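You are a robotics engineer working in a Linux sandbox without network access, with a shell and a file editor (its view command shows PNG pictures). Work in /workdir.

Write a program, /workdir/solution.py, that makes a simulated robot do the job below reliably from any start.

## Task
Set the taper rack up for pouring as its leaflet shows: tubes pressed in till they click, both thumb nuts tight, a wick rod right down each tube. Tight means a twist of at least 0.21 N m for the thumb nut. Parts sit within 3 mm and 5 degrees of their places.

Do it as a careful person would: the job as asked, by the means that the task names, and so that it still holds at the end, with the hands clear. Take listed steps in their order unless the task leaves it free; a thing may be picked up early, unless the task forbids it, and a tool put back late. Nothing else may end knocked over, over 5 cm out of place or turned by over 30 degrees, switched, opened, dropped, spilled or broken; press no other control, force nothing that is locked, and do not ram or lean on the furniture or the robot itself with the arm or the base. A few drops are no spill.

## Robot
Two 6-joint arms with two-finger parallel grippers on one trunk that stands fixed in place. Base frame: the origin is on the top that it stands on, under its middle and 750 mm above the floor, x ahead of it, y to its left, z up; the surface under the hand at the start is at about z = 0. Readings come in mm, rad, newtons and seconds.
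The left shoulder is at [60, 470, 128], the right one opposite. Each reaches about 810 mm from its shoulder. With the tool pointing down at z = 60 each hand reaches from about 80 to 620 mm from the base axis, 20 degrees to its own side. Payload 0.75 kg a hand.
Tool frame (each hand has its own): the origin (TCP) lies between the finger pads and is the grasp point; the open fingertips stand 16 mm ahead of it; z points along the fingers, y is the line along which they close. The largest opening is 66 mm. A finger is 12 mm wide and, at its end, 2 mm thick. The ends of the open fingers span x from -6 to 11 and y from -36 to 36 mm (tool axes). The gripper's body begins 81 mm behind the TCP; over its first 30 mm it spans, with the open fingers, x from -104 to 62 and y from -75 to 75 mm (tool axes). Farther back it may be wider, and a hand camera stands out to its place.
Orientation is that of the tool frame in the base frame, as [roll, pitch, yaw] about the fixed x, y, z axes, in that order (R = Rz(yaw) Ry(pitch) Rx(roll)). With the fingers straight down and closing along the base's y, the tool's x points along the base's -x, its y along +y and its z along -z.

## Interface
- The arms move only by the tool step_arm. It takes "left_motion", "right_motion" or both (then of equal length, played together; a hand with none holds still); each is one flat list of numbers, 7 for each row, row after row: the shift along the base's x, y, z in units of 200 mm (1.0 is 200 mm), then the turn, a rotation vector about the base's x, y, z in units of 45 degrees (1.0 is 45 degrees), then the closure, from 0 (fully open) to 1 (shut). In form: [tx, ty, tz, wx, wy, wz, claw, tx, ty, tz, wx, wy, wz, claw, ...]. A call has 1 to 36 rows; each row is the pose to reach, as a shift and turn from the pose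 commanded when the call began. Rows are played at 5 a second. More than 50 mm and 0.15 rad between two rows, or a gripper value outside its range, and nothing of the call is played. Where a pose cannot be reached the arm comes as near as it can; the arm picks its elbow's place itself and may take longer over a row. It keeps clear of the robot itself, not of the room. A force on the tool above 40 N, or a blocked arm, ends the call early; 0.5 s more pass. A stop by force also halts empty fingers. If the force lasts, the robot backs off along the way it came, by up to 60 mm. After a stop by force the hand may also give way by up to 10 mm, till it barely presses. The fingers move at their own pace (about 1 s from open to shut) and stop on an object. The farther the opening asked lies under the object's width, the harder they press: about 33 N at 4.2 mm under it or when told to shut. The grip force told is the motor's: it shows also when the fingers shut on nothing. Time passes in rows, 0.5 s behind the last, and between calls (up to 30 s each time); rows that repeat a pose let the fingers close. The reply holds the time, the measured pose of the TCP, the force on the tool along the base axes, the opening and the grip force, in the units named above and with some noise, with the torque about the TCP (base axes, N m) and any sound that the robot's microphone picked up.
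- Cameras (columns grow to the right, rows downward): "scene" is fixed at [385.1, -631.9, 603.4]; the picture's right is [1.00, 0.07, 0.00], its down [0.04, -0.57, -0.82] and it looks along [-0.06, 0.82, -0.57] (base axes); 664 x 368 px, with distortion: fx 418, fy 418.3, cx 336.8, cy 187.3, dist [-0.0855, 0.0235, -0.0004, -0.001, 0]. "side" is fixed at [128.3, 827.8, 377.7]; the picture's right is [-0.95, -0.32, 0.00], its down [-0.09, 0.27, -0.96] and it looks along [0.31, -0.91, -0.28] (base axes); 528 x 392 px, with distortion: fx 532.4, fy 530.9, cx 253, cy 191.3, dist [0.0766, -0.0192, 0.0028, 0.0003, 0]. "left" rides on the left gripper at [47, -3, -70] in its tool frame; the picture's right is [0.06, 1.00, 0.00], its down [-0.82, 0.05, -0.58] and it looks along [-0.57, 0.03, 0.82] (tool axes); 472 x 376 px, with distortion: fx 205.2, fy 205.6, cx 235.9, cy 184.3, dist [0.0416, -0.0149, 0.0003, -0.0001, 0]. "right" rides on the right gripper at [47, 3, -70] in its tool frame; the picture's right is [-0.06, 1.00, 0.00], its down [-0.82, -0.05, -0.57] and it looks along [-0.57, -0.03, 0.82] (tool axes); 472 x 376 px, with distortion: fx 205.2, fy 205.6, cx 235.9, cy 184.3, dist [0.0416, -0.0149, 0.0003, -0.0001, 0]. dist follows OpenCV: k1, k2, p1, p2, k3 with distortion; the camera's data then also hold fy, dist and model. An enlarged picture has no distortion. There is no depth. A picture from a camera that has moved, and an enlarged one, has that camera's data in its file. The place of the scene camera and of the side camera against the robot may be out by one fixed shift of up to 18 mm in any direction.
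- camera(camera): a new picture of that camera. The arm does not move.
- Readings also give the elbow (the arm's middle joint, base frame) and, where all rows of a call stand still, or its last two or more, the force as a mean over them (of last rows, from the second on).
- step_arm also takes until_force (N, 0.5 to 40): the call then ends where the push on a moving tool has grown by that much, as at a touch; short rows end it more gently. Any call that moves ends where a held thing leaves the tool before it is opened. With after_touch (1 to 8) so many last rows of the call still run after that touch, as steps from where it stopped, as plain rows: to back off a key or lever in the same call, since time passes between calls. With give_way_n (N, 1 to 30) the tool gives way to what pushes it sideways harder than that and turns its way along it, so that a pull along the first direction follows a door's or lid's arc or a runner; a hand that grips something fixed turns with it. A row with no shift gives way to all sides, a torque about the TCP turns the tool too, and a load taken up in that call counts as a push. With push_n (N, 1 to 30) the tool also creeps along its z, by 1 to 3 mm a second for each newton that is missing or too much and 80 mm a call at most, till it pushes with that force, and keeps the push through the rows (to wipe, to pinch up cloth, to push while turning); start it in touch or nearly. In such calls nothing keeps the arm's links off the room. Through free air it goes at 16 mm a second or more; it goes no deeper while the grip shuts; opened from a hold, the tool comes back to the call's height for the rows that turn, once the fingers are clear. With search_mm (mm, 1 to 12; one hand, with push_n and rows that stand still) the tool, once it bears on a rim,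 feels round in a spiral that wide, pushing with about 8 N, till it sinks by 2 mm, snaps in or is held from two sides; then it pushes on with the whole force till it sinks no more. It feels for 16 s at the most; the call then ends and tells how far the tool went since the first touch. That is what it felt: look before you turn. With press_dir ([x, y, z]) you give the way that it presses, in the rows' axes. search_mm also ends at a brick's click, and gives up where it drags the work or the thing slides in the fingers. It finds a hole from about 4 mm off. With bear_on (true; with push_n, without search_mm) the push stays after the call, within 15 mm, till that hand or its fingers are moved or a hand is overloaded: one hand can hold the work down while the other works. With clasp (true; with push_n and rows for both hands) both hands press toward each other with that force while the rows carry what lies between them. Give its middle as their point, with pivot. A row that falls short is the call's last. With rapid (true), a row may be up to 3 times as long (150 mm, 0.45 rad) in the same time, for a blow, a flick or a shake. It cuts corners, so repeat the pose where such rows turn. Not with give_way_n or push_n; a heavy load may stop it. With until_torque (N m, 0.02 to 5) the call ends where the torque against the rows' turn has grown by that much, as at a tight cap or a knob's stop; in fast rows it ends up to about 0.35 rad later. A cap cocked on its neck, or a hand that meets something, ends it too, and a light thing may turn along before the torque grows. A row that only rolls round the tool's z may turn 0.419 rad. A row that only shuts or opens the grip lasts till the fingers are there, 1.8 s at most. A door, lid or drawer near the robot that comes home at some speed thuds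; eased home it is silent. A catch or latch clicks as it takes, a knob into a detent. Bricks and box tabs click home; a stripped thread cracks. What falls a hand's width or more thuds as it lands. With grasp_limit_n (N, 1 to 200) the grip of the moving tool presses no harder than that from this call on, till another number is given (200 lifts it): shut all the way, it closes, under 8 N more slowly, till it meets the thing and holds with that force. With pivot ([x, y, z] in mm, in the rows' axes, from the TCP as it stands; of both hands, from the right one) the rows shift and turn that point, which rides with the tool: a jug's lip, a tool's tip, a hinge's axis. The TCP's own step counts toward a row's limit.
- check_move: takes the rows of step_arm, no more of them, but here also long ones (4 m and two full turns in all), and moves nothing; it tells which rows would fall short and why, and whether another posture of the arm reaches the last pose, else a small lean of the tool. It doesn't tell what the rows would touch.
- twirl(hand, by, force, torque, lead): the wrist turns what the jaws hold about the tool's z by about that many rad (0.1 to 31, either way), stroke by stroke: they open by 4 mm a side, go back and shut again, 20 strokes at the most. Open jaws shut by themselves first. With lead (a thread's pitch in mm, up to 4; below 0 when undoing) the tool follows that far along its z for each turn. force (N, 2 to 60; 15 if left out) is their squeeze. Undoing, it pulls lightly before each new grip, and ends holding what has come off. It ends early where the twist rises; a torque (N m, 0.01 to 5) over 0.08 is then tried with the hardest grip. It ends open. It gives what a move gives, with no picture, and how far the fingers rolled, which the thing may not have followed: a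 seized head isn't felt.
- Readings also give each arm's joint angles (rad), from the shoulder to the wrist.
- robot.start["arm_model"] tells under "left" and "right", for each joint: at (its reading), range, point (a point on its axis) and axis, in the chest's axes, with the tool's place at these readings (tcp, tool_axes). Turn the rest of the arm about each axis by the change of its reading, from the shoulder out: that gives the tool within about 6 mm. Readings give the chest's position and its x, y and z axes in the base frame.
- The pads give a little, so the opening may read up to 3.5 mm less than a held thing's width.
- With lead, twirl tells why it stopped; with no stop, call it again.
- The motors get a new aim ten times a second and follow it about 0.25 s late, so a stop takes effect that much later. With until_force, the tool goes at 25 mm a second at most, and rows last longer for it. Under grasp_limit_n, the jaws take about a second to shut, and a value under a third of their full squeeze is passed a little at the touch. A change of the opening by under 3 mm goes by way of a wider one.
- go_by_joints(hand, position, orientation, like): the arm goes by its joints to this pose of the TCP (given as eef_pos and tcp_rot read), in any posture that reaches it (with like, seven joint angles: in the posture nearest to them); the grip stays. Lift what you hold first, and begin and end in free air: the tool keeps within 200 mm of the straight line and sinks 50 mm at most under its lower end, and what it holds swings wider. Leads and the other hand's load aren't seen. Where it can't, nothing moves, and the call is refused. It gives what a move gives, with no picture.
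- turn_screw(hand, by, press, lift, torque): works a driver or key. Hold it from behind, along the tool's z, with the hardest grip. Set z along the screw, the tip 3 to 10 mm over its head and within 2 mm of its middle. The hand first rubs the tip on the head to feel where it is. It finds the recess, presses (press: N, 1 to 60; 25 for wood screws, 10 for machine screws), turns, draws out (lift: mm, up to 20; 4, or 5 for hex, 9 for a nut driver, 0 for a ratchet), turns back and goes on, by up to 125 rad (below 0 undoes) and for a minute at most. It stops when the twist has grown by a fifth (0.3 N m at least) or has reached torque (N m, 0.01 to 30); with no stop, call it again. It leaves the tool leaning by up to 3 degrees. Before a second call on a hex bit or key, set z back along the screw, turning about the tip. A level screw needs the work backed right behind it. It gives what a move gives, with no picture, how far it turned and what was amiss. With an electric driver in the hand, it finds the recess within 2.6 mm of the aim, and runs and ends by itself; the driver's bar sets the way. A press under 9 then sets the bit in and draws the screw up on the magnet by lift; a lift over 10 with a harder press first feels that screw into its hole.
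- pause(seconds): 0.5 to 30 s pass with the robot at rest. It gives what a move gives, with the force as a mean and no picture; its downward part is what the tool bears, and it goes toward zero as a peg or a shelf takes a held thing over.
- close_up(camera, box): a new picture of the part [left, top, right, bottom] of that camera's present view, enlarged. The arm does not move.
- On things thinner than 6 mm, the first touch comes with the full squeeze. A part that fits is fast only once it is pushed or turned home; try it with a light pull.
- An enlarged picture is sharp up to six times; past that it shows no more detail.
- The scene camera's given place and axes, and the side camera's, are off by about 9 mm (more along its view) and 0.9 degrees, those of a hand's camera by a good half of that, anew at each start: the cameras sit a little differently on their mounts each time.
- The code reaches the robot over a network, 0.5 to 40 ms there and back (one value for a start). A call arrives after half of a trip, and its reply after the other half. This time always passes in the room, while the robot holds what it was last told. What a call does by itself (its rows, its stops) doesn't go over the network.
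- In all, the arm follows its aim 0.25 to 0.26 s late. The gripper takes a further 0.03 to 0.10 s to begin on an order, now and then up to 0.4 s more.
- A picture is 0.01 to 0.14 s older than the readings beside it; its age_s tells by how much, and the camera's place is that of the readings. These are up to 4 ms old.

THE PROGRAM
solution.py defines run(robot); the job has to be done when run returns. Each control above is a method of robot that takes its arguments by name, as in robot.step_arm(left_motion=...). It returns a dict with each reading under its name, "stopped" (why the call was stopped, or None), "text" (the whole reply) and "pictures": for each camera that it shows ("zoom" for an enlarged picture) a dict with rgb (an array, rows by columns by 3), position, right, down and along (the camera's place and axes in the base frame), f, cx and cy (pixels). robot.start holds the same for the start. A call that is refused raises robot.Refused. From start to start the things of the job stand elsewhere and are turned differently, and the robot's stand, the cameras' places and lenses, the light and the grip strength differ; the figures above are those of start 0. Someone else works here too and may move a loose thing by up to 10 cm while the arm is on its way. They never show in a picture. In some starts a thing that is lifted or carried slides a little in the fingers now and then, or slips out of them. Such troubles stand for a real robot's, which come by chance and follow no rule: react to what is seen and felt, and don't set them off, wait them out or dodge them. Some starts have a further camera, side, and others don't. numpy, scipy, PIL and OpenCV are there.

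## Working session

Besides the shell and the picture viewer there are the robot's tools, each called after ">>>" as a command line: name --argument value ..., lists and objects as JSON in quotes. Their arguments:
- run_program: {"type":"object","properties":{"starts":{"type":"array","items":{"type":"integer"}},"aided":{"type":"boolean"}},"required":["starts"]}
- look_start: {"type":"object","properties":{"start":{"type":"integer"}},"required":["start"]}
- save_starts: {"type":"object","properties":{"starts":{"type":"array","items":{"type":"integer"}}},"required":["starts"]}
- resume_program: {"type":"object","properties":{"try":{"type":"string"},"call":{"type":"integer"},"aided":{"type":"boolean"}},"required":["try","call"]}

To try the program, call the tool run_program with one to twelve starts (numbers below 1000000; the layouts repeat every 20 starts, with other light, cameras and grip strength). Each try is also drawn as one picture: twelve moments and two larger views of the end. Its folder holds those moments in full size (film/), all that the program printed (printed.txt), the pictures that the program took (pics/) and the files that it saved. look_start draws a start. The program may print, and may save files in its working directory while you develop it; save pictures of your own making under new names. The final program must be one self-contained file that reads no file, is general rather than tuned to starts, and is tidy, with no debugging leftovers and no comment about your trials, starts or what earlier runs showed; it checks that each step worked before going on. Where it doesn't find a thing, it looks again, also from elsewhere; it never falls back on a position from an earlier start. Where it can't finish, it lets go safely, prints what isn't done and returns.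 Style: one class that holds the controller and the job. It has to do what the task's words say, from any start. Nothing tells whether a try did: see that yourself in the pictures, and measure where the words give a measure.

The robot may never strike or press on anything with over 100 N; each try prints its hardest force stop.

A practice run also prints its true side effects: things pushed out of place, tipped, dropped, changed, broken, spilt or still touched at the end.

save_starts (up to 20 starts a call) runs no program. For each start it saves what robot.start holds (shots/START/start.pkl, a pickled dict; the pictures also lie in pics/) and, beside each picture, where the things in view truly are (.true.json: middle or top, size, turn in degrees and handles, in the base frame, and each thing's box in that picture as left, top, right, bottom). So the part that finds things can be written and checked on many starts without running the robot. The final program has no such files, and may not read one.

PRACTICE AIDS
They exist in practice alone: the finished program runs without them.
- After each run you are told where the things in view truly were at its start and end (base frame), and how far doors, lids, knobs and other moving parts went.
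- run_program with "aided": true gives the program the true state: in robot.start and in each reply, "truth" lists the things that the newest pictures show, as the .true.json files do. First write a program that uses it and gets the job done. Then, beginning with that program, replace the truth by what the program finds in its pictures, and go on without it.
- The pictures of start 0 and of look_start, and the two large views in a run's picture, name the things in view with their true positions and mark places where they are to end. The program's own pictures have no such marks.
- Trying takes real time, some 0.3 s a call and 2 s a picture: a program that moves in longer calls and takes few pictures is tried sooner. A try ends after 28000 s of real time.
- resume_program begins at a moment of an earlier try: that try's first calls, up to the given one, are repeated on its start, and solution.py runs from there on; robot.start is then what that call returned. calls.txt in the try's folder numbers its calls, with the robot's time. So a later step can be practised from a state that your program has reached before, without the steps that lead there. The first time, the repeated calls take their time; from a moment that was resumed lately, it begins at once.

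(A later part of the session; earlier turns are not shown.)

```bash
cd /workdir; cat src/7more.py src/7zrun.py
```

```text
    # Tubes and rods: taken from their block, or from where they have fallen

    def plan_pick(self, arm, part, places, tilt):
        """Cost, number and tool pose of the handiest of these upright parts, for a tool at this tilt."""
        plans = []
        for k, where in enumerate(places):
            poses = self.around(arm, carry(where, UP * part.holds[0]), [tilt])
            cost, goal = self.best_pose(arm, poses, part.gaps[0], self.obstacles(axis=where[:3, 3]), 590, 40)
            plans.append((cost + reach(arm, where[:3, 3]) / 200, k, goal))
        return min(plans, key=lambda plan: plan[0])

    def plan_hole(self, arm, part, holes, tilt, hold):
        """Cost, x and tool pose for letting go, at one of the holes, of a part held at this tilt and height."""
        plans, points = [], self.obstacles()
        for x in holes:
            poses = self.around(arm, carry(self.where(self.rack), (x, 0, part.level + hold)), [tilt], part.span)
            cost, goal = self.best_pose(arm, poses, part.gaps[1], points, part.most, part.headroom)
            plans.append((cost + 3 * (x != holes[0]), x, goal))
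        return min(plans, key=lambda plan: plan[0])

    def plan_fetch(self, block, x):
        """The arm and the tilt for bringing a part from its block to a hole."""
        part, best = block.part, (np.inf, self.nearest_arm(self.where(block)[:3, 3]), block.part.tilts[0])
        places = [self.where(block) @ pose(slot) for slot in block.filled or block.slots]
        for arm, tilt in itertools.product(self.arms, part.tilts):
            cost = self.plan_hole(arm, part, [x], tilt, part.holds[0])[0]
            if cost < best[0]:
                best = min(best, (cost + self.plan_pick(arm, part, places, tilt)[0], arm, tilt), key=lambda plan: plan[0])
        return best[1:]

    def retrieve(self, part, holes, last):
        """Takes up a fallen part so that it can go into one of the holes, if need be after laying it in the open.
        Unless it is the last, it is left for later if it is hard to find or to get at."""
        hold = part.holds[:2][-1]
        choices = {arm.hand: [(self.plan_hole(arm, part, holes, tilt, hold)[0], tilt, hold) for tilt in part.tilts]
                   for arm in self.arms}
        for _ in range(3):
            where = self.seek(part, last)
            if where is None:
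                return False
            cost, goal, arm = min(((*self.plan_grip(arm, part, where, choices[arm.hand]), arm) for arm in self.arms),
                                  key=lambda plan: plan[0])
            if cost < 10:
                self.pick_up(arm, part, where, goal)
                return True
            cost, goal, arm = self.plan_shift(part, where)
            if goal is None or cost > 10 and not last:
                return False
            self.pick_up(arm, part, where, goal)
            taker = min(self.arms, key=lambda arm: choices[arm.hand][-1][0])
            self.lay_down(arm, taker, (part.tilts[-1], hold))
        return False

    def fetch(self, block, holes):
        part, (arm, tilt) = block.part, self.plan_fetch(block, holes[0])
        found = self.standing(block, self.inspect(arm, block))[:len(holes)]
        if len(found) == len(holes):
            self.lost.pop(part.name, None)
        if len(found) in (0, len(holes)) or part.name in self.lost:
            block.filled = [slot for slot, _ in found]
        if (part.name in self.lost or not found) and self.retrieve(part, holes, not found):
            return
        if not found:
            raise RuntimeError(f'no further {part.name} is to be had')
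        _, k, pick = self.plan_pick(arm, part, [where for _, where in found], tilt)
        if pick is None:
            raise RuntimeError(f'the {block.name} is out of reach')
        others = [slot for slot in block.filled if slot != found[k][0]]
        block.filled = others
        try:
            self.grasp(arm, pick, part.gaps[0], part, found[k][1])
        finally:
            block.filled = others if arm.load else others + [found[k][0]]
        self.lift(arm, 45)

    def take(self, block, done):
        """Sees to it that a hand holds a tube or rod; returns the arm, a hole that is not done and the pose for it."""
        arm = self.nearest_arm(self.where(block)[:3, 3])
        holes = sorted(set(HOLES) - set(done), key=lambda x: -reach(arm, carry(self.where(self.rack), (x, 0, 0))))
        if not self.carrier():
            self.fetch(block, holes)
        arm = self.carrier()
        if arm.load.source is None or arm.load.tries:
            self.check_lean(arm)
        _, x, goal = self.plan_hole(arm, block.part, holes, lean_of(arm.load.held) / DEG, inv(arm.load.held)[2, 3])
        if goal is None:
            self.put_back(arm)
            raise RuntimeError(f'the rack is out of reach with the {block.part.name} held like this')
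        return arm, x, goal

    def fell_home(self, part, done, check):
        """Tells whether a part that has been lost has fallen into one of its places that are not done."""
        if part.name not in self.lost or self.carrier():
            return False
        arm = self.nearest_arm(self.rack.pose[:3, 3])
        self.inspect(arm, self.rack)
        if any(not arm.load and check(arm, x) for x in HOLES if x not in done):
            del self.lost[part.name]
        return part.name not in self.lost

    # Tubes

    def check_tube(self, arm, x):
        """Tells whether a tube stands in the hole at x; press_tubes sees to its click."""
        if self.check_seat(arm, TUBE, x, TUBE_TOP + 2, about(TUBE.tip, spread((2, 2, 0.01), (0.7, 0.7, 2)))) is None:
            return False
        self.tubes_in.append(x)
        self.add_to_rack(TUBE, x, TUBE_TOP)
        return True

    def set_tube(self):
        if self.fell_home(TUBE, self.tubes_in, self.check_tube):
            return
        if not self.carrier():
            self.swing_rack()
        arm, x, goal = self.take(self.tube_block, self.tubes_in)
        seat, ahead = self.where(self.rack) @ pose((x, 0, BASE_TOP)), unit(goal[:3, 0] * (-1, -1, 0))
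        over = leaned(arm, self.upright(arm, goal, raised(seat, 28)), self.tip(arm))
        backs = np.linspace(0, 2 * max(0, lean_of(arm.load.held) / DEG - 25), 4)
        view = self.best_pose(arm, [(-back / 20, pose(-back * ahead) @ over) for back in backs], 22, self.obstacles(), 600)[1]
        self.fly(arm, over if view is None else view, until_force=10)
        shots = self.look_at_rack(arm, carry(seat, surface([box((-50, -50, 0), (50, 50, 0)), drum(0, 0, 0, 125, 12)])))
        self.check_load(arm, shots, spread((3, 3, 0.01), (2, 2, 6)))
        seat, latched = pose(ahead * (0, 0, 2.5, -2.5, 5, -5)[arm.load.tries % 6]) @ self.on_rack(x, BASE_TOP), self.latched
        if np.linalg.norm((carry(self.tool(arm), self.tip(arm)) - seat[:3, 3])[:2]) > 12:
            self.travel(arm, leaned(arm, self.upright(arm, goal, raised(seat, 20)), self.tip(arm)), 10, until_force=10)
        self.settle(arm, self.upright(arm, goal, raised(seat, 4)), self.tip(arm))
        arm.load.tries += 1
        for depth, force in ((26, 9), (8, 12)):
            self.sink(arm, depth, force)
            if self.latched > latched:
                self.tubes_in.append(x)
                self.add_to_rack(TUBE, x, TUBE_TOP)
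                return self.release(arm, TUBE.gaps[1])
        raise RuntimeError('the tube does not click in')

    def press_tube(self, x):
        """Presses with the fingertips on a tube's rod, or else on its rim."""
        tips, (top, gap) = np.array([3.0, 0.0, 16.0]), (ROD_TOP, 2) if x in self.rods_in else (TUBE_TOP, 13)
        arm = self.nearest_arm(self.on_rack(x, 0)[:3, 3])
        self.inspect(arm, self.rack)
        point = self.on_rack(x, top + 3)[:3, 3]
        poses = [(cost, goal @ pose(-tips)) for cost, goal in self.around(arm, point, range(0, 31, 3), 90)]
        goal = self.best_pose(arm, poses, gap, self.obstacles(axis=point), 590, 12)[1]
        if goal is None:
            raise RuntimeError('a tube is out of reach')
        arm.claw = 1 - gap / 66
        self.fly(arm, leaned(arm, raised(goal, 25), tips))
        self.settle(arm, raised(goal, 9), tips)
        self.sink(arm, 24, 11)
        self.lift(arm, 40)

    def press_tubes(self):
        """Presses the tubes till as many clicks hold as there are tubes; one that this pops out is pressed again."""
        for x in list(dict.fromkeys(self.rods_in[::-1] + self.tubes_in[::-1])) * 2:
            latched = self.latched
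            if latched >= len(self.tubes_in):
                return
            for _ in range(4):
                self.press_tube(x)
                if self.latched >= latched:
                    break
        if self.latched < len(self.tubes_in):
            raise RuntimeError('a tube that stands loose does not click in')

    # Trough

    def plan_ends(self, arm, where, held):
        """Cost and tool pose for a trough that lies like this in the fingers to be there, either way round."""
        poses = self.facing(arm, [where @ flat(0, 0, yaw) @ inv(held) for yaw in (0, np.pi)])
        high = where[2, 3] > 50
        return self.best_pose(arm, poses, 60, self.obstacles(but=self.trough) - 50 * UP * high, 580, 45 * high)

    def plan_trough(self, arms, where):
        """The arm and its pose for taking the trough from there, such that it can also set it on the rack."""
        plans = []
        for arm, tilt in itertools.product(arms, (0, 8, 16, 24)):
            held = inv(pose((0, 0, 21), tool_axes(0, tilt * DEG)))
            cost, pick = self.plan_ends(arm, where, held)
            plans.append((cost + self.plan_ends(arm, raised(self.where(self.rack), SHOULDER_TOP), held)[0] + tilt / 30, arm, pick))
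        cost, arm, pick = min(plans, key=lambda plan: plan[0])
        if np.isinf(cost):
            raise RuntimeError('the trough is out of reach')
        return arm, pick

    def take_trough(self, arm, where):
        self.grasp(arm, self.plan_trough([arm], where)[1], 62, TROUGH, where, self.trough)
        self.trough.pose = None
        self.lift(arm, 45)

    def check_trough(self, arm):
        """Tells whether the trough lies on the posts' shoulders; one that sits higher on the rack is taken up again."""
        where = self.check_seat(arm, TROUGH, 0, SHOULDER_TOP, spread((3, 4, 1.5), (3, 3, 8)))
        if where is None:
            return False
        off = carry(inv(self.on_rack(0, SHOULDER_TOP)) @ where, [(x, 0, 0) for x in POSTS]) - np.outer(POSTS, (1, 0, 0))
        if np.abs(off).max() > 3:
            self.take_trough(arm, where)
            return False
        self.add_to_rack(TROUGH, 0, SHOULDER_TOP)
        self.trough_on, self.rack.focus = True, 80
        return True

    def set_trough(self):
        trough = self.trough
        if trough.pose is None and not self.carrier():
            arm = self.nearest_arm(self.rack.pose[:3, 3])
            self.view(arm, self.on_rack(0, SHOULDER_TOP)[:3, 3], 220, bearing(arm, self.rack.pose[:3, 3]))
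            if self.check_trough(arm):
                return
            if not arm.load:
                self.suppose(trough, (*self.lost.pop('trough', self.rack.pose[:3, 3])[:2], 0), (50, 50, 1))
                self.inspect(self.nearest_arm(self.where(trough)[:3, 3]), trough)
        if not self.carrier():
            arm = self.plan_trough(self.arms, self.where(trough))[0]
            self.inspect(arm, trough)
            self.take_trough(arm, trough.pose)
        arm, ends = self.carrier(), [(x, 0, 0) for x in POSTS]
        self.check_load(arm, self.inspect(arm, self.rack)[:1], spread((0.5, 3, 0.5), (2, 0.5, 2)))
        held, seat = arm.load.held, self.on_rack(0, SHOULDER_TOP)
        goals = self.facing(arm, [seat @ flat(0, 0, yaw) @ inv(held) for yaw in (0, np.pi)])
        goal = self.best_pose(arm, goals, 60, self.obstacles() - 50 * UP, 598, 30)[1]
        if goal is None:
            self.put_back(arm)
            raise RuntimeError('the rack is out of reach with the trough held like this')
        self.fly(arm, raised(goal, 36))
        self.settle(arm, raised(goal, 27), carry(held, ends), 0.6)
        self.sink(arm, 18, 6)
        if carry(inv(seat) @ self.tool(arm) @ held, ends)[:, 2].max() > 14:
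            raise RuntimeError('the trough does not go down over the studs')
        self.release(arm, 62)
        if not self.check_trough(arm):
            raise RuntimeError('the trough does not lie on the posts')

    # Thumb nuts

    def plan_nut(self, arm, nut, tilts):
        poses = self.around(arm, carry(nut.pose, (0, 0, 20.5)), tilts)
        return self.best_pose(arm, poses, 42, self.obstacles(but=nut), 595, 20)

    def take_nut(self, arm, nut, tilts):
        self.inspect(arm, nut)
        goal = self.plan_nut(arm, nut, tilts)[1]
        if goal is None:
            raise RuntimeError('a nut is out of reach')
        self.grasp(arm, goal, 42, NUT, nut.pose, nut)
        nut.pose = None
        self.lift(arm, 45)

    def note_nut(self, where):
        nut = next(nut for nut in self.nuts if nut.pose is None)
        self.suppose(nut, (*where[:2, 3], 0), (4, 4, 0.1))
        nut.pose = self.where(nut)
        self.lost.pop('nut', None)
        return nut

    def right_nut(self, taker, last):
        """Finds a fallen nut and, grip by grip, stands it upright on the table."""
        for _ in range(6):
            where = self.seek(NUT, last)
            if where is None:
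                return
            if where[2, 2] > 0.97 and abs(where[2, 3]) < 5:
                self.note_nut(where)
                return
            _, goal, arm = self.plan_shift(NUT, where)
            if goal is None:
                return
            self.pick_up(arm, NUT, where, goal)
            if where[2, 2] < -0.5:
                self.lay_down(arm, arm, (50, NUT.holds[0]))
            else:
                self.lay_down(arm, taker)

    def fetch_nut(self, arm):
        """Takes a nut straight from above; one that cannot be had like that is first set down in the open."""
        known = sum(nut.pose is not None for nut in self.nuts)
        if known + len(self.nuts_on) < len(POSTS) and ('nut' in self.lost or not known):
            self.right_nut(arm, not known)
        rated = [(self.plan_nut(arm, nut, [0])[0], reach(arm, nut.pose[:3, 3]), nut) for nut in self.nuts if nut.pose is not None]
        if not rated:
            raise RuntimeError('no further nut is to be had')
        cost, _, nut = min(rated, key=lambda entry: 1000 * (entry[0] > 4) + entry[1])
        if cost > 4:
            tilts = range(0, 31, 10)
            helper = min(self.arms, key=lambda helper: self.plan_nut(helper, nut, tilts)[0])
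            self.take_nut(helper, nut, tilts)
            nut = self.note_nut(self.lay_down(helper, arm))
        self.take_nut(arm, nut, [0])

    def face_stud(self, arm, x):
        """Looks at a stud from close by; returns the hand's axes for the work on it, and the shots."""
        top = carry(self.where(self.rack), (x, 0, STUD_TOP))
        azimuth = bearing(arm, top) + wrap(heading(self.where(self.rack)[:3, 1]) - bearing(arm, top), np.pi)
        self.view(arm, top, 150, azimuth)
        self.take_aim(arm)
        return tool_axes(azimuth), self.look_at_rack(arm, top + surface([box((-40, -40, -12), (40, 40, -12))]))

    def true_up(self, x, seen):
        """Puts a stud's estimate on the axis that was seen: the trough's play skews the fit of the whole rack."""
        self.rack.pose = pose((seen - self.on_rack(x, STUD_TOP))[:3, 3] * (1, 1, 0)) @ self.rack.pose

    def over_stud(self, arm, x, z):
        return carry(inv(self.on_rack(x, z)) @ self.tool(arm), self.tip(arm))[2]

    def start_nut(self, arm, x):
        """Puts a nut on the plain end of a stud; returns the height of its underside."""
        axes, shots = self.face_stud(arm, x)
        cov = spread((0.3, 0.3, 0.01), (1, 1, 0.2))
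        seen, share = self.spot(stud_shape(), self.on_rack(x, STUD_TOP), [cov], shots[::-1], self.rack)
        if share > 0.55:
            self.true_up(x, seen)
        self.check_load(arm, [self.shoot_load(arm)], spread((2, 2, 0.01), 2))
        aside = np.array([(0, 0, 0), (0, 0, 0), (1, 0, 0), (-1, 0, 0), (0, 1, 0), (0, -1, 0)][arm.load.tries % 6])
        goal = self.upright(arm, pose(axes=axes), pose(axes @ aside) @ self.on_rack(x, STUD_TOP))
        if goal[2, 2] > -np.cos(8 * DEG):
            self.lay_down(arm, arm)
            raise RuntimeError('the nut has swung in the fingers')
        try:
            self.travel(arm, leaned(arm, raised(goal, 14), self.tip(arm), 600), 10)
            self.settle(arm, raised(goal, 4), self.tip(arm), 0.6)
            arm.load.tries += 1
            self.sink(arm, 14, 6, 0.8)
        finally:
            if not arm.load:  # a nut that slips out here may land on the stud; resume_nut looks for it there
                self.nuts_on.append(x)
        height = self.over_stud(arm, x, STUD_TOP)
        if height > -2.2:
            raise RuntimeError('the nut does not go on its stud')
        if height < -8:
            self.lift(arm, 35)
            self.lay_down(arm, arm)
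            raise RuntimeError('the nut meets no thread')
        self.nuts_on.append(x)
        if abs(self.tip(arm)[0]) > 2:  # turning a nut that is off the wrist's axis would pull it off the stud
            self.release(arm, 42)
            return self.resume_nut(arm, x)
        arm.load = None
        return STUD_TOP - 4

    def resume_nut(self, arm, x, aside=0.0):
        """Brings the open fingers round a nut that is on its stud, that far along the tool's x from the wrist's
        axis; returns the height of its underside."""
        axes = self.face_stud(arm, x)[0]
        where = self.check_seat(arm, NUT, x, PLATE_TOP + 3, spread((2, 2, 0.01), (1, 1, 5)))
        if where is None:
            self.nuts_on.remove(x)
            self.lost['nut'] = self.on_rack(x, 0)[:3, 3]
            raise RuntimeError('the nut is no longer on its stud')
        bottom = max(PLATE_TOP, carry(inv(self.rack.pose), where[:3, 3])[2])
        self.true_up(x, where @ pose(10 * UP))
        goal, arm.claw = pose(self.on_rack(x, bottom + 20.5)[:3, 3] - aside * axes[:, 0], axes), 1 - 46 / 66
        self.travel(arm, leaned(arm, raised(goal, 25), self.tip(arm), 600), 10)
        self.travel(arm, goal, 6, until_force=10)
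        self.settle(arm, goal, self.tip(arm), 0.6)
        return bottom

    def wrist_room(self, arm, way):
        """How far the last joint can still turn clockwise (way 1) or back (way -1), with that sign."""
        return 2.8 * way - np.sign(arm.axes[ROLL] @ arm.tool[:3, 2]) * self.angles(arm)[ROLL]

    def check_nut_grip(self, arm):
        if not 23.5 < self.sense(arm, 'finger_gap') < 31:
            raise RuntimeError('the nut is not between the fingers')

    def stroke(self, arm, angle, pace, force, twist):
        """Grips a nut with that force and turns it on; tells whether that twist has stopped the turn."""
        self.jaws(arm, 0, grasp_limit_n=force)
        self.check_nut_grip(arm)
        stopped = self.roll(arm, angle, pace, until_torque=twist)['stopped']
        self.check_nut_grip(arm)
        self.jaws(arm, 42)
        return bool(stopped)

    def run_down(self, arm, x, bottom):
        """Spins a nut down with a light grip, stroke by stroke, till it meets the trough."""
        while True:
            angle = self.wrist_room(arm, 1)
            stopped = self.stroke(arm, angle, 0.41, 10, 0.1 if bottom < PLATE_TOP + 2 else 0.3)
            bottom -= angle * PITCH / (2 * np.pi)
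            if stopped or bottom < PLATE_TOP - 1.5:
                return self.lift(arm, 45)
            self.roll(arm, self.wrist_room(arm, -1), 0.41)
            above = self.over_stud(arm, x, max(bottom - 0.5, PLATE_TOP) + 4.5)
            self.step(arm, [np.r_[np.zeros(5), -np.clip(above, -1.0, 2.2)]])

    def tighten(self, arm, x):
        """Short strokes with the full grip and the nut in the middle of the pads, till it has borne a twist over the
        one asked for. A weak grip slips before the first marks are reached, but takes the nut a little further."""
        for mark in TWIST_MARKS:
            if self.resume_nut(arm, x, PAD_MIDDLE) > PLATE_TOP + 2.5:
                raise RuntimeError('the nut is not yet down on the trough')
            self.relax(arm)
            tight = self.stroke(arm, 0.8, 0.28, 200, mark)
            self.lift(arm, 45)
            if tight:
                return
        raise RuntimeError('the nut does not get tight')

    def set_nut(self):
        free = set(self.nuts_on if len(self.nuts_on) > len(self.nuts_tight) else POSTS) - set(self.nuts_tight)
        x = min(free, key=lambda x: reach(self.left, carry(self.where(self.rack), (x, 0, 0))))
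        arm = self.nearest_arm(carry(self.where(self.rack), (x, 0, 0)))
        if self.carrier() and not arm.load:
            self.lay_down(self.carrier(), arm)
        if x not in self.nuts_on and not arm.load:
            self.fetch_nut(arm)
        self.run_down(arm, x, self.resume_nut(arm, x) if x in self.nuts_on else self.start_nut(arm, x))
        self.tighten(arm, x)
        where = self.check_seat(arm, NUT, x, PLATE_TOP, spread((1, 1, 0.01), (1, 1, 5)))
        if where is None or carry(inv(self.rack.pose), where[:3, 3])[2] > PLATE_TOP + 2.5:
            raise RuntimeError('the nut does not sit on the trough')
        self.nuts_tight.append(x)
        self.add_to_rack(NUT, x, PLATE_TOP)

    # Wick rods

    def check_rod(self, arm, x):
        """Tells whether a rod is right down the tube at x; one that stands higher is drawn out again."""
        where = self.check_seat(arm, ROD, x, ROD_TOP, spread((2, 2, 0.01), (2.5, 2.5, 7)))
        if where is None:
            return False
        if carry(inv(self.rack.pose), where[:3, 3])[2] < ROD_TOP + 6:
            self.rods_in.append(x)
            self.add_to_rack(ROD, x, ROD_TOP)
            return True
        pick = min((self.plan_pick(arm, ROD, [where], tilt) for tilt in ROD.tilts), key=lambda plan: plan[0])[2]
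        if pick is not None:
            self.grasp(arm, pick, ROD.gaps[1], ROD, where)
            arm.load.source = None
            self.lift(arm, 90)
        return False

    def set_rod(self):
        if self.fell_home(ROD, self.rods_in, self.check_rod):
            return
        arm, x, goal = self.take(self.rod_block, self.rods_in)
        tilt = min(lean_of(arm.load.held), 35 * DEG)
        self.view(arm, carry(self.where(self.rack), (x, 0, TUBE_TOP)), 185 / np.cos(tilt + 0.2), heading(goal[:3, 2]), tilt)
        self.check_load(arm, [self.look_at_rack(arm)[0], self.shoot_load(arm)], spread((0.6, 0.6, 0.01), (1, 1, 3)), 0)
        goal, held = self.upright(arm, goal, self.on_rack(x, TUBE_TOP)), arm.load.held
        path = [leaned(arm, raised(goal, z), carry(held, (0, 0, -ROD_LENGTH - 0.7 * min(z, 0))), 572)
                for z in np.linspace(14, ROD.level - ROD_LENGTH - TUBE_TOP, 19)]
        self.fly(arm, leaned(arm, raised(path[0], 18), self.tip(arm)))
        self.settle(arm, path[0], self.tip(arm), 1.0)
        arm.load.tries += 1
        if not self.descend(arm, path, 8):
            raise RuntimeError('the rod met something on the way down')
        self.release(arm, ROD.gaps[1])
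        if lean_of(held) > 42 * DEG:
            self.inspect(arm, self.rack)
        if not self.check_rod(arm, x):
            self.lost['rod'] = self.on_rack(x, 0)[:3, 3]
            raise RuntimeError('the rod is not down its tube')

    # The job

    def recover(self):
        """Frees fingers that hold nothing of their own accord, and takes the hands up and away from the mast."""
        for arm in self.arms:
            if not arm.load and not arm.parked and self.sense(arm, 'finger_gap') > 3:
                self.jaws(arm, self.sense(arm, 'finger_gap') + 12, grasp_limit_n=200)
            self.rise(arm)
            if np.linalg.norm(self.tool(arm)[:2, 3]) < 200:
                self.travel(arm, leaned(arm, pose((90, 0, 0)) @ self.tool(arm)))

    def persist(self, step, tries=8):
        for attempt in range(1, tries + 1):
            try:
                if attempt > 1:
                    self.recover()
                return step()
            except (RuntimeError, np.linalg.LinAlgError) as mishap:
                if attempt == tries:
                    raise RuntimeError(str(mishap)) from mishap
                print(f'Trying again: {mishap}.')

    def finish(self):
        if self.carrier():
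            self.put_back(self.carrier())
        for arm in self.arms:
            self.park(arm)

    def run(self):
        try:
            self.persist(self.survey, 3)
            for step, count in ((self.set_tube, 4), (self.set_trough, 1), (self.set_nut, 2), (self.set_rod, 4)):
                for _ in range(count):
                    self.persist(step)
                    self.persist(self.press_tubes, 3)
        except RuntimeError as mishap:
            print(f'Giving up: {mishap}.')
        try:
            self.recover()
            self.persist(self.finish, 3)
        except RuntimeError as mishap:
            print(f'The hands are not parked: {mishap}.')
        missing = {'tubes to click in': len(HOLES) - min(self.latched, len(self.tubes_in)),
                   'trough to put on': 1 - self.trough_on, 'nuts to tighten': len(POSTS) - len(self.nuts_tight),
                   'rods to put in': len(HOLES) - len(self.rods_in)}
        left = ', '.join(f'{count} {what}' for what, count in missing.items() if count)
        print(f'Not done: {left}.' if left else 'The rack is set up.')
```

```bash
cd /workdir; cat src/5job.py
```

```text
SAFE_HEIGHT = 160.0
TWIST_MARKS = (0.38, 0.34, 0.32, 0.3, 0.28, 0.26, 0.24, 0.23)  # N m beyond the wrist's friction; 0.21 counts as tight
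PAD_MIDDLE = 2.5  # along the tool's x
ROOM_ROUND_FALLEN = 13  # how much wider than a fallen part the jaws open
SLID = spread(0, (40, 0, 0))  # a long thing that lies elsewhere along its own length still shows most of its edges
SURVEY = [(hand, 130, y, tilt) for hand, y in (('left', 230), ('right', -130)) for tilt in (0, 18, -12)]
FURTHER_SURVEY = [('left', 300, 300, 8), ('right', 300, -200, 8), ('left', 260, 90, 10), ('left', 150, 420, 5),
                  ('right', 150, -300, 5)]


class Job:
    """Controller of both arms, and the job. A step that goes amiss raises RuntimeError."""

    def __init__(self, robot):
        self.robot, self.reading = robot, robot.start
        self.tubes_in, self.trough_on, self.nuts_on, self.nuts_tight, self.rods_in = [], False, [], [], []
        self.latched, self.area, self.leaflet = 0, None, None
        self.lost, self.vain_searches, self.tried_grips = {}, 0, []
        self.left, self.right = self.arms = [arm_of(robot.start, hand) for hand in ('left', 'right')]
        self.state, self.cov = np.zeros(20), np.diag(np.tile(FLAW_SPREAD, 2) ** 2)
        self.rng, self.body = np.random.default_rng(0), robot_surface(self.arms)
        for k, arm in enumerate(self.arms):
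            arm.flaws, arm.lens = slice(10 * k, 10 * k + 10), robot.start['pictures'][arm.hand]
            arm.claw, arm.way, arm.aim = 0.0, np.zeros(6), self.read(arm)[:3, :3]
            arm.load, arm.parked, arm.calibrated = None, False, False
            given = pose_of(arm.lens['position'], [arm.lens[key] for key in ('right', 'down', 'along')])
            arm.mount = inv(self.read(arm)) @ given
        self.things = []
        self.rack = self.new_thing('rack', rack_shape(), (135, 30, 20), np.pi)
        self.rod_block = self.new_thing('rod block', block_shape(40), (50, 50, 40), np.pi / 2)
        self.tube_block = self.new_thing('tube block', block_shape(22), (50, 50, 22), np.pi / 2)
        self.trough = self.new_thing('trough', trough_shape(), (130, 25, 10), np.pi)
        self.nuts = [self.new_thing('nut', nut_shape(), (14, 14, 15), 0.1) for _ in POSTS]
        for block, part, top in ((self.tube_block, TUBE, 107), (self.rod_block, ROD, 134)):
            block.part, block.slots = part, [(*slot, top) for slot in SLOTS]
            block.filled = list(block.slots)

    def new_thing(self, name, shape, size, period):
        """A thing on the table; its x, y and yaw join the arms' flaws in the Kalman filter's state."""
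        first = len(self.state)
        self.state, self.cov = np.pad(self.state, (0, 3)), np.pad(self.cov, (0, 3))
        self.things.append(SimpleNamespace(name=name, shape=shape, size=size, period=period, part=None, filled=[],
                                           pose=None, focus=size[2], index=slice(first, first + 3)))
        return self.things[-1]

    # Readings

    def call(self, name, **arguments):
        try:
            reply = getattr(self.robot, name)(**arguments)
        except self.robot.Refused as refusal:
            raise RuntimeError(f'the robot refused a call: {refusal}') from refusal
        if 'left_eef_pos' in reply:
            self.reading = reply
        heard = str(reply.get('heard'))
        self.latched += heard.count('snap') - heard.count('pop')
        return reply

    def sense(self, arm, name):
        return np.array(self.reading[f'{arm.hand}_{name}'])

    def angles(self, arm):
        return self.sense(arm, 'joint angles')[JOINTS]

    def read(self, arm):
        return pose(self.sense(arm, 'eef_pos'), Rotation.from_euler('xyz', self.sense(arm, 'tcp_rot')).as_matrix())

    def error(self, arm, angles):
        """How far the tool truly lies from where it is read, as far as the pictures have shown."""
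        tool, jacobian = forward(arm, angles)
        return apart(tool, forward(arm, angles + flaw_effects(jacobian) @ self.state[arm.flaws])[0])

    def tool(self, arm):
        return nudged(self.read(arm), self.error(arm, self.angles(arm)))

    # Motion. Friction leaves each joint a dead band behind its command; arm.way tells on which side.

    def angles_for(self, arm, goal):
        rounding = apart(self.read(arm), forward(arm, self.angles(arm))[0])
        angles = posture(arm, goal)[0]
        for _ in range(3):
            angles = solve(arm, nudged(goal, rounding - self.error(arm, angles)), angles)[0]
        return angles

    def play(self, arm, twists, **options):
        """One row for each twist. Keeps track of the commanded axes, and of what the fingers hold."""
        rows, before = [np.r_[twist[3:] / 200, twist[:3] / (45 * DEG), arm.claw] for twist in twists], self.read(arm)
        reply = self.call('step_arm', **{f'{arm.hand}_motion': np.ravel(rows).tolist()}, **options)
        reset = 'now the measured' in (reply['stopped'] or '')
        arm.aim = self.read(arm)[:3, :3] if reset else turn(twists[-1][:3]) @ arm.aim
        if arm.load and self.sense(arm, 'finger_gap') < arm.load.part.width - 6:
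            name, arm.load = arm.load.part.name, None
            self.lost[name] = (before + self.read(arm))[:3, 3] / 2 * (1, 1, 0)
            raise RuntimeError(f'the {name} has left the fingers')
        return reply

    def step(self, arm, twists, **options):
        """Plays turns and shifts from the commanded pose, with further rows where a step is too long."""
        path = [np.zeros(6)]
        for twist in twists:
            change = twist - path[-1]
            count = 1 + int(max(np.linalg.norm(change[:3]) / 0.145, np.linalg.norm(change[3:]) / 48))
            path += list(np.linspace(path[-1], twist, count + 1)[1:])
        return self.play(arm, path[1:37], **options)

    def glide(self, arm, end, pace, **options):
        """A straight, eased move of the TCP to these joint angles, led by the joints' dead bands."""
        start = self.angles(arm)
        first, jacobian = forward(arm, start)
        before, lead = first, arm.way * dead_band(jacobian)
        whole = apart(first, forward(arm, end)[0])
        count = int(min(30, 1 + max(np.linalg.norm(whole[3:]) / pace, np.linalg.norm(whole[:3]) / 0.085)))
        way, twists = arm.way, []
        for part in np.r_[np.arange(1, count + 1) / count, 1]:
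            part = part * part * (3 - 2 * part)
            there, jacobian = forward(arm, start + part * (end - start))
            there[:3, 3] = first[:3, 3] + part * whole[3:]
            way = np.clip(way + np.linalg.lstsq(jacobian, apart(before, there), rcond=None)[0] / 0.002, -1, 1)
            twists.append(apart(first, there) + jacobian @ (way * dead_band(jacobian) - lead))
            before = there
        arm.way, arm.parked = way, False
        reply = self.step(arm, twists, **options)
        if 'left the tool' in (reply['stopped'] or '') and not arm.load:
            return self.glide(arm, end, pace, **options)
        if not (options and reply['stopped']) and np.linalg.norm(apart(self.read(arm), there)[3:]) > 30:
            raise RuntimeError('the arm does not get where it should')
        return reply

    def travel(self, arm, goal, pace=28.0, **options):
        start, end = self.angles(arm), self.angles_for(arm, goal)
        if np.linalg.norm(end - start) > 2.6:
            self.glide(arm, (start + end) / 2, pace, **options)
        return self.glide(arm, end, pace, **options)

    def tip(self, arm):
        """The end of the fingers or of what they hold, in tool axes."""
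        return carry(arm.load.held, arm.load.part.tip) if arm.load else 16 * UP

    def aloft(self, arm, goal):
        """The pose over this one at which the hand and its load pass above everything, however they turn."""
        tip = self.tip(arm)
        return leaned(arm, raised(goal, max(0, SAFE_HEIGHT + np.linalg.norm(tip) - goal[2, 3])), tip)

    def bend_elbow(self, arm):
        """Bends an elbow that is straight or beyond; plain moves would drive it against its stop."""
        angles = self.angles(arm)
        if angles[ELBOW] < 0.28:
            bends = np.outer(np.linspace(0, 0.7 - angles[ELBOW], 9)[1:], (0, -0.44, 1, 0, 0, 0))
            self.step(arm, [apart(forward(arm, angles)[0], forward(arm, angles + bend)[0]) for bend in bends])

    def rise(self, arm):
        if self.tool(arm)[2, 3] - np.linalg.norm(self.tip(arm)) < SAFE_HEIGHT - 15:
            self.travel(arm, self.aloft(arm, self.tool(arm)))

    def other(self, arm):
        return self.right if arm is self.left else self.left

    def park(self, arm):
        if not arm.parked:
            self.rise(arm)
            side = np.sign(arm.shoulder[1])
            self.travel(arm, pose((290, 400 * side, 280), tool_axes(-20 * DEG * side)))
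            arm.parked = True

    def fly(self, arm, goal, **options):
        """Up, across and down to a pose, with the other arm out of the way."""
        self.park(self.other(arm))
        self.rise(arm)
        via = self.aloft(arm, goal)
        reply = self.travel(arm, via)
        return self.travel(arm, goal, 16, **options) if np.abs(via - goal).max() > 1e-6 else reply

    def approach(self, arm, goal):
        """Straight to a pose if the hand is close to it, else through the free air above."""
        off = apart(self.tool(arm), goal)
        if np.linalg.norm(off[3:5]) < 15 and np.linalg.norm(off[:3]) < 0.3:
            return self.travel(arm, goal, 12)
        return self.fly(arm, goal)

    def settle(self, arm, goal, points, tolerance=0.5):
        """Brings points of the tool (tool axes) over their goals. Each try comes in slowly and from the side
        that the joints turn from on the way down, so that their friction acts alike every time."""
        down = np.where(self.angles_for(arm, raised(goal, -10)) > self.angles_for(arm, goal), 1, -1)
        down[SHOULDER] = 1
        for gain in (1, 1, 0.8, 0.6) + 8 * (0.45,):
            here, jacobian = forward(arm, self.angles(arm))
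            band = dead_band(jacobian)
            angles = self.angles(arm) + gain * (self.angles_for(arm, goal) - self.angles(arm)) + (down - arm.way) * band
            reply = self.step(arm, [apart(here, forward(arm, angles - down * (2 * band + 0.016) * share)[0])
                                    for share in (1, 1, 0.7, 0.45, 0.25, 0.1, 0, 0)])
            arm.way = down
            if reply['stopped'] or self.sense(arm, 'ft_force')[2] > 8:
                raise RuntimeError('the hand met something in its way')
            miss = np.atleast_2d(carry(self.tool(arm), points) - carry(goal, points))
            if np.linalg.norm(miss[:, :2], axis=1).max() < tolerance and np.abs(miss[:, 2]).max() < 1 + 2 * tolerance:
                return
            tolerance *= 1.12
        raise RuntimeError('the hand does not come to rest where it should')

    def relax(self, arm):
        """Takes the command back to the middle of the dead bands, so that the arm does not creep while the hand works."""
        jacobian = forward(arm, self.angles(arm))[1]
        self.step(arm, [-jacobian @ (arm.way * dead_band(jacobian))])
        arm.way = np.zeros(6)

    def sink(self, arm, depth, force, pace=1.5):
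        """Straight down, till the push has grown by force; tells whether it has."""
        depths = np.linspace(0, depth, min(35, int(depth / pace) + 1) + 1)[1:]
        return bool(self.step(arm, [np.r_[np.zeros(5), -z] for z in depths], until_force=force)['stopped'])

    def descend(self, arm, path, force):
        """Follows tool poses downward; tells whether it got through. The joints' friction can stop a move
        too, so only a stop without headway counts."""
        for _ in range(6):
            here = self.tool(arm)
            ahead = [apart(here, there) for there in path if there[2, 3] < here[2, 3] - 2][:12]
            if not ahead:
                return True
            if self.step(arm, ahead, until_force=force)['stopped'] and here[2, 3] - self.tool(arm)[2, 3] < 6:
                break
        return self.tool(arm)[2, 3] < path[-1][2, 3] + 6

    def take_aim(self, arm):
        """Commands a pose just above the one that is read, so that the commanded axes are known exactly."""
        place, angles = self.sense(arm, 'eef_pos') + 8 * UP, self.sense(arm, 'tcp_rot')
        self.call('go_by_joints', hand=arm.hand, position=place.tolist(), orientation=angles.tolist(),
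                  like=self.sense(arm, 'joint angles').tolist())
        arm.aim, arm.way = Rotation.from_euler('xyz', angles).as_matrix(), np.zeros(6)

    def roll(self, arm, angle, pace, **options):
        """Turns the last joint alone, clockwise as the hand sees it."""
        angles = np.linspace(0, angle, int(abs(angle) / pace) + 2)[1:]
        return self.play(arm, [np.r_[arm.aim[:, 2] * wrap(part), 0, 0, 0] for part in angles], **options)

    def jaws(self, arm, gap, **options):
        arm.claw = float(np.clip(1 - gap / 66, 0, 1))
        if self.step(arm, [np.zeros(6)] * 2, **options)['stopped'] and gap > 0:
            self.step(arm, [np.zeros(6)] * 2)

    # Seeing

    def shoot(self, arm, points=None):
        """A picture of the hand's camera; given points in the base frame, an enlarged one round them."""
        if points is None:
            picture = self.call('camera', camera=arm.hand)['pictures'][arm.hand]
        else:
            size = np.array(arm.lens['rgb'].shape[1::-1])
            spots = np.clip(pixels(arm.lens, carry(inv(self.tool(arm) @ arm.mount), points)), 0, size)
            half = size * np.clip(((np.ptp(spots, axis=0) + 24) / size).max(), 1 / 6, 0.6) / 2
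            middle = np.clip((spots.min(0) + spots.max(0)) / 2, half, size - half)
            corners = np.r_[middle - half, middle + half].astype(int).tolist()
            picture = self.call('close_up', camera=arm.hand, box=corners)['pictures']['zoom']
        shot = dict(picture, image=picture['rgb'].astype(np.float32), zoom=picture['f'] / arm.lens['f'],
                    arm=arm, read=self.read(arm), angles=self.angles(arm))
        shot['mask'], shot['camera'] = finger_mask(shot, arm.mount, self.sense(arm, 'finger_gap')), self.camera(shot)
        return shot

    def camera(self, shot):
        return nudged(shot['read'], self.error(shot['arm'], shot['angles'])) @ shot['arm'].mount

    def fit(self, shape, expected, covs, shots, blockers=()):
        """The best fit of a shape near its expected pose in camera axes: pose, share of edges found, information.
        Each further covariance allows for a mishap, and its fit counts only if it is clearly better."""
        best = None
        for cov in covs:
            starts = [expected] + search(shape, expected, cov, shots[0], blockers, self.rng)
            fit = max((refine(shape, start, expected, cov, shots[:1], blockers) for start in starts), key=lambda fit: fit[1])
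            if len(shots) > 1:
                fit = refine(shape, fit[0], expected, cov, shots, blockers)
            if best is None or fit[1] > best[1] + 0.05:
                best = fit
        return best

    def calibrate(self, arm):
        """Finds how the camera sits on the hand from the outline of the open fingers."""
        tips = carry(self.tool(arm), [(8, -45, 16), (8, 45, 16), (-10, 0, -10)])
        shots = [dict(shot, mask=shot['mask'] & False) for shot in (self.shoot(arm), self.shoot(arm, tips))]
        cov = adjoint(arm.mount) @ spread(0.4, (4, 4, 8)) @ adjoint(arm.mount).T
        seen, share, _ = self.fit(finger_shape(66), inv(arm.mount), [cov], shots)
        if share > 0.7:
            arm.mount = inv(seen)
        return share > 0.7

    def where(self, thing):
        return flat(*self.state[thing.index])

    def whole(self, thing):
        """A thing's shape with the solids of the parts that stand in it."""
        shape = thing.shape
        for slot in thing.filled:
            shape = joined(shape, thing.part.shape, slot, False)
        return shape

    def known(self, but=None):
        return [thing for thing in self.things if thing is not but and thing.pose is not None]

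    def extent(self, thing):
        return carry(self.where(thing), surface(self.whole(thing)[1]))

    def blockers(self, shot, but=None):
        """What may hide edges in a shot: solids, their pose in camera axes, and a margin."""
        arm, to_camera = shot['arm'], inv(self.camera(shot))
        found = [(self.whole(thing)[1], to_camera @ self.where(thing), 1.0) for thing in self.known(but)]
        return found + ([(arm.load.part.shape[1], inv(arm.mount) @ arm.load.held, 1.5)] if arm.load else [])

    def suppose(self, thing, place, doubt):
        """Starts a thing's estimate afresh."""
        self.state[thing.index] = place
        self.cov[thing.index, :] = self.cov[:, thing.index] = 0
        self.cov[thing.index, thing.index] = np.diag(np.square(doubt))

    def locate(self, thing, shots):
        """Fits a thing in shots from one pose, and learns its place and the arm's flaws from that."""
        arm, where = shots[0]['arm'], self.where(thing)
        camera, jacobian = self.camera(shots[0]), forward(arm, shots[0]['angles'])[1]
        from_tool = adjoint(inv(where) @ pose(shots[0]['read'][:3, 3]))
        effect = np.zeros((6, len(self.state)))
        effect[:, arm.flaws] = -from_tool @ jacobian @ flaw_effects(jacobian)
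        effect[:, thing.index] = adjoint(pose(axes=where[:3, :3].T))[:, [3, 4, 2]]
        cov = effect @ self.cov @ effect.T + from_tool @ spread(0.2, 0.7) @ from_tool.T
        expected = inv(camera) @ where
        covs = [cov, cov + SLID] if thing.period > 2 else [cov]
        seen, share, information = self.fit(self.whole(thing), expected, covs, shots, self.blockers(shots[0], thing))
        change = twist_of(inv(expected) @ seen)
        if share < 0.55 or change @ np.linalg.solve(cov, change) > 45:
            return False
        self.state = self.state + self.cov @ effect.T @ np.linalg.solve(cov, change)
        gain = np.linalg.solve(np.eye(6) + information @ cov, information)
        self.cov = self.cov - self.cov @ effect.T @ gain @ effect @ self.cov
        thing.pose = self.camera(shots[0]) @ seen
        return True

    def look(self, arm, thing, focus=None):
        """Locates a thing from where the hand is; returns the shots, or None if it is not where it was."""
        self.cov[thing.index, thing.index] += np.diag([2, 2, 0.015]) ** 2
        shots = [self.shoot(arm), self.shoot(arm, self.extent(thing) if focus is None else focus)]
        return shots if self.locate(thing, shots) else None

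    def spot(self, shape, expected, covs, shots, but=None):
        """Pose of a part in the base frame, and the share of its edges found."""
        camera = self.camera(shots[0])
        seen, share, _ = self.fit(shape, inv(camera) @ expected, covs, shots, self.blockers(shots[0], but))
        return camera @ seen, share

    def standing(self, block, shots):
        """The parts that stand in a block, as (slot, pose), the clearest first."""
        filled, found, lean = block.filled, [], 1.5 if block.part is ROD else 0.7
        for slot in block.slots:
            cov = about(UP * (block.size[2] - slot[2]), spread((lean, lean, 0.01), (0.6, 0.6, 0.5)))
            block.filled = [other for other in block.slots if other != slot]
            where, share = self.spot(block.part.shape, block.pose @ pose(slot), [cov], shots)
            if share > (0.54 if slot in filled else 0.67) and (block.part is TUBE or shows_colour(shots[-1], ROD, where)):
                found.append((share, slot, where))
        block.filled = filled
        return [entry[1:] for entry in sorted(found, key=lambda entry: -entry[0])]

    def view(self, arm, point, distance, azimuth, tilt=0.0):
        """Brings a point into the free part of the hand's picture, leaning as little as the reach allows."""
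        axes, aim = tool_axes(azimuth, tilt), arm.mount[:3, 3] + distance * unit(np.array([-0.2, 0, 1]))
        goal = leaned(arm, pose(point - axes @ aim, axes), aim, 570)
        if not arm.load:
            self.rise(arm)
            arm.claw = 0.0
        self.fly(arm, self.aloft(arm, goal))

    def view_thing(self, arm, thing):
        x, y, yaw = self.state[thing.index]
        point = np.array([x, y, thing.focus])
        azimuth = bearing(arm, point)
        if thing.period > 2:
            azimuth += wrap(yaw + np.pi / 2 - azimuth, np.pi)
        self.view(arm, point, 240, azimuth)

    def nearest_arm(self, point):
        return min(self.arms, key=lambda arm: reach(arm, point))

    def overview(self, hand, x, y, tilt):
        arm, axes = getattr(self, hand), tool_axes(0, tilt * DEG)
        self.rise(arm)
        self.travel(arm, leaned(arm, pose(np.array([x, y, 400]) - axes @ arm.mount[:3, 3], axes)))
        return self.shoot(arm)

    def room_round(self, thing, point):
        """Level distance from a point to the nearest known thing but this one."""
        return min([footprint_gap(other, self.where(other), [point])[0] for other in self.known(thing)], default=np.inf)

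    def pick_out(self, thing, shots, arm=None):
        """Takes a close look at the likeliest sightings of a thing till one fits it."""
        tried = []
        for _, x, y, yaw in sorted((seen for shot in shots for seen in sightings(shot, self.camera(shot), thing)), reverse=True):
            point = np.array([x, y, 0])
            if len(tried) == 3 or any(np.hypot(x - u, y - v) < 25 for u, v in tried) or self.room_round(thing, point) < 12:
                continue
            tried.append((x, y))
            looker, doubt = arm or self.nearest_arm(point), 8 if thing.name == 'nut' else 20
            self.suppose(thing, (x, y, yaw), (doubt, doubt, 0.12))
            self.view_thing(looker, thing)
            shot, known = self.shoot(looker), (self.state.copy(), self.cov.copy())
            if self.locate(thing, [shot]) and self.room_round(thing, self.where(thing)[:3, 3]) > 8:
                parts = self.standing(thing, [shot, self.shoot(looker, self.extent(thing))]) if thing.filled else []
                if 2 * len(parts) >= len(thing.filled):
                    thing.home = self.where(thing)
                    return True
            (self.state, self.cov), thing.pose = known, None
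        return False

    def find(self, thing, shots=(), arm=None):
        """Finds a thing in the given shots, or else in new ones from above the whole table."""
        thing.pose = None
        if self.pick_out(thing, shots, arm):
            return
        for hand, *place in SURVEY + FURTHER_SURVEY:
            self.park(self.other(getattr(self, hand)))
            if self.pick_out(thing, [self.overview(hand, *place)], arm):
                return
        raise RuntimeError(f'the {thing.name} is not to be seen')

    def inspect(self, arm, thing):
        """Close shots of a thing, after finding it again if it has been moved."""
        for _ in range(3):
            if thing.pose is not None:
                self.view_thing(arm, thing)
                shots = self.look(arm, thing)
                if shots:
                    return shots
            point = self.where(thing)[:3, 3]
            self.view(arm, point, 400, bearing(arm, point))
            self.find(thing, [self.shoot(arm)], arm)
        raise RuntimeError(f'the {thing.name} does not show clearly')

    def survey(self):
        shots = []
        for arm in self.arms:
            self.bend_elbow(arm)
            self.rise(arm)
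        for hand, *place in SURVEY:
            shots.append(self.overview(hand, *place))
            arm = shots[-1]['arm']
            if not arm.calibrated:
                arm.calibrated = self.calibrate(arm)
        self.leaflet = leaflet_pose(shots)
        self.find(self.rack, shots, self.left)
        self.inspect(self.right, self.rack)
        self.find(self.rod_block, shots[3:], self.right)
        self.find(self.tube_block, shots[:3], self.left)
        self.find(self.trough, shots)
        for nut in self.nuts:
            try:
                self.find(nut, shots)
            except RuntimeError as mishap:
                print(f'Left for later: {mishap}.')
        self.area = np.percentile(np.vstack([self.extent(thing) for thing in self.known()])[:, :2], (0, 100), 0)
```

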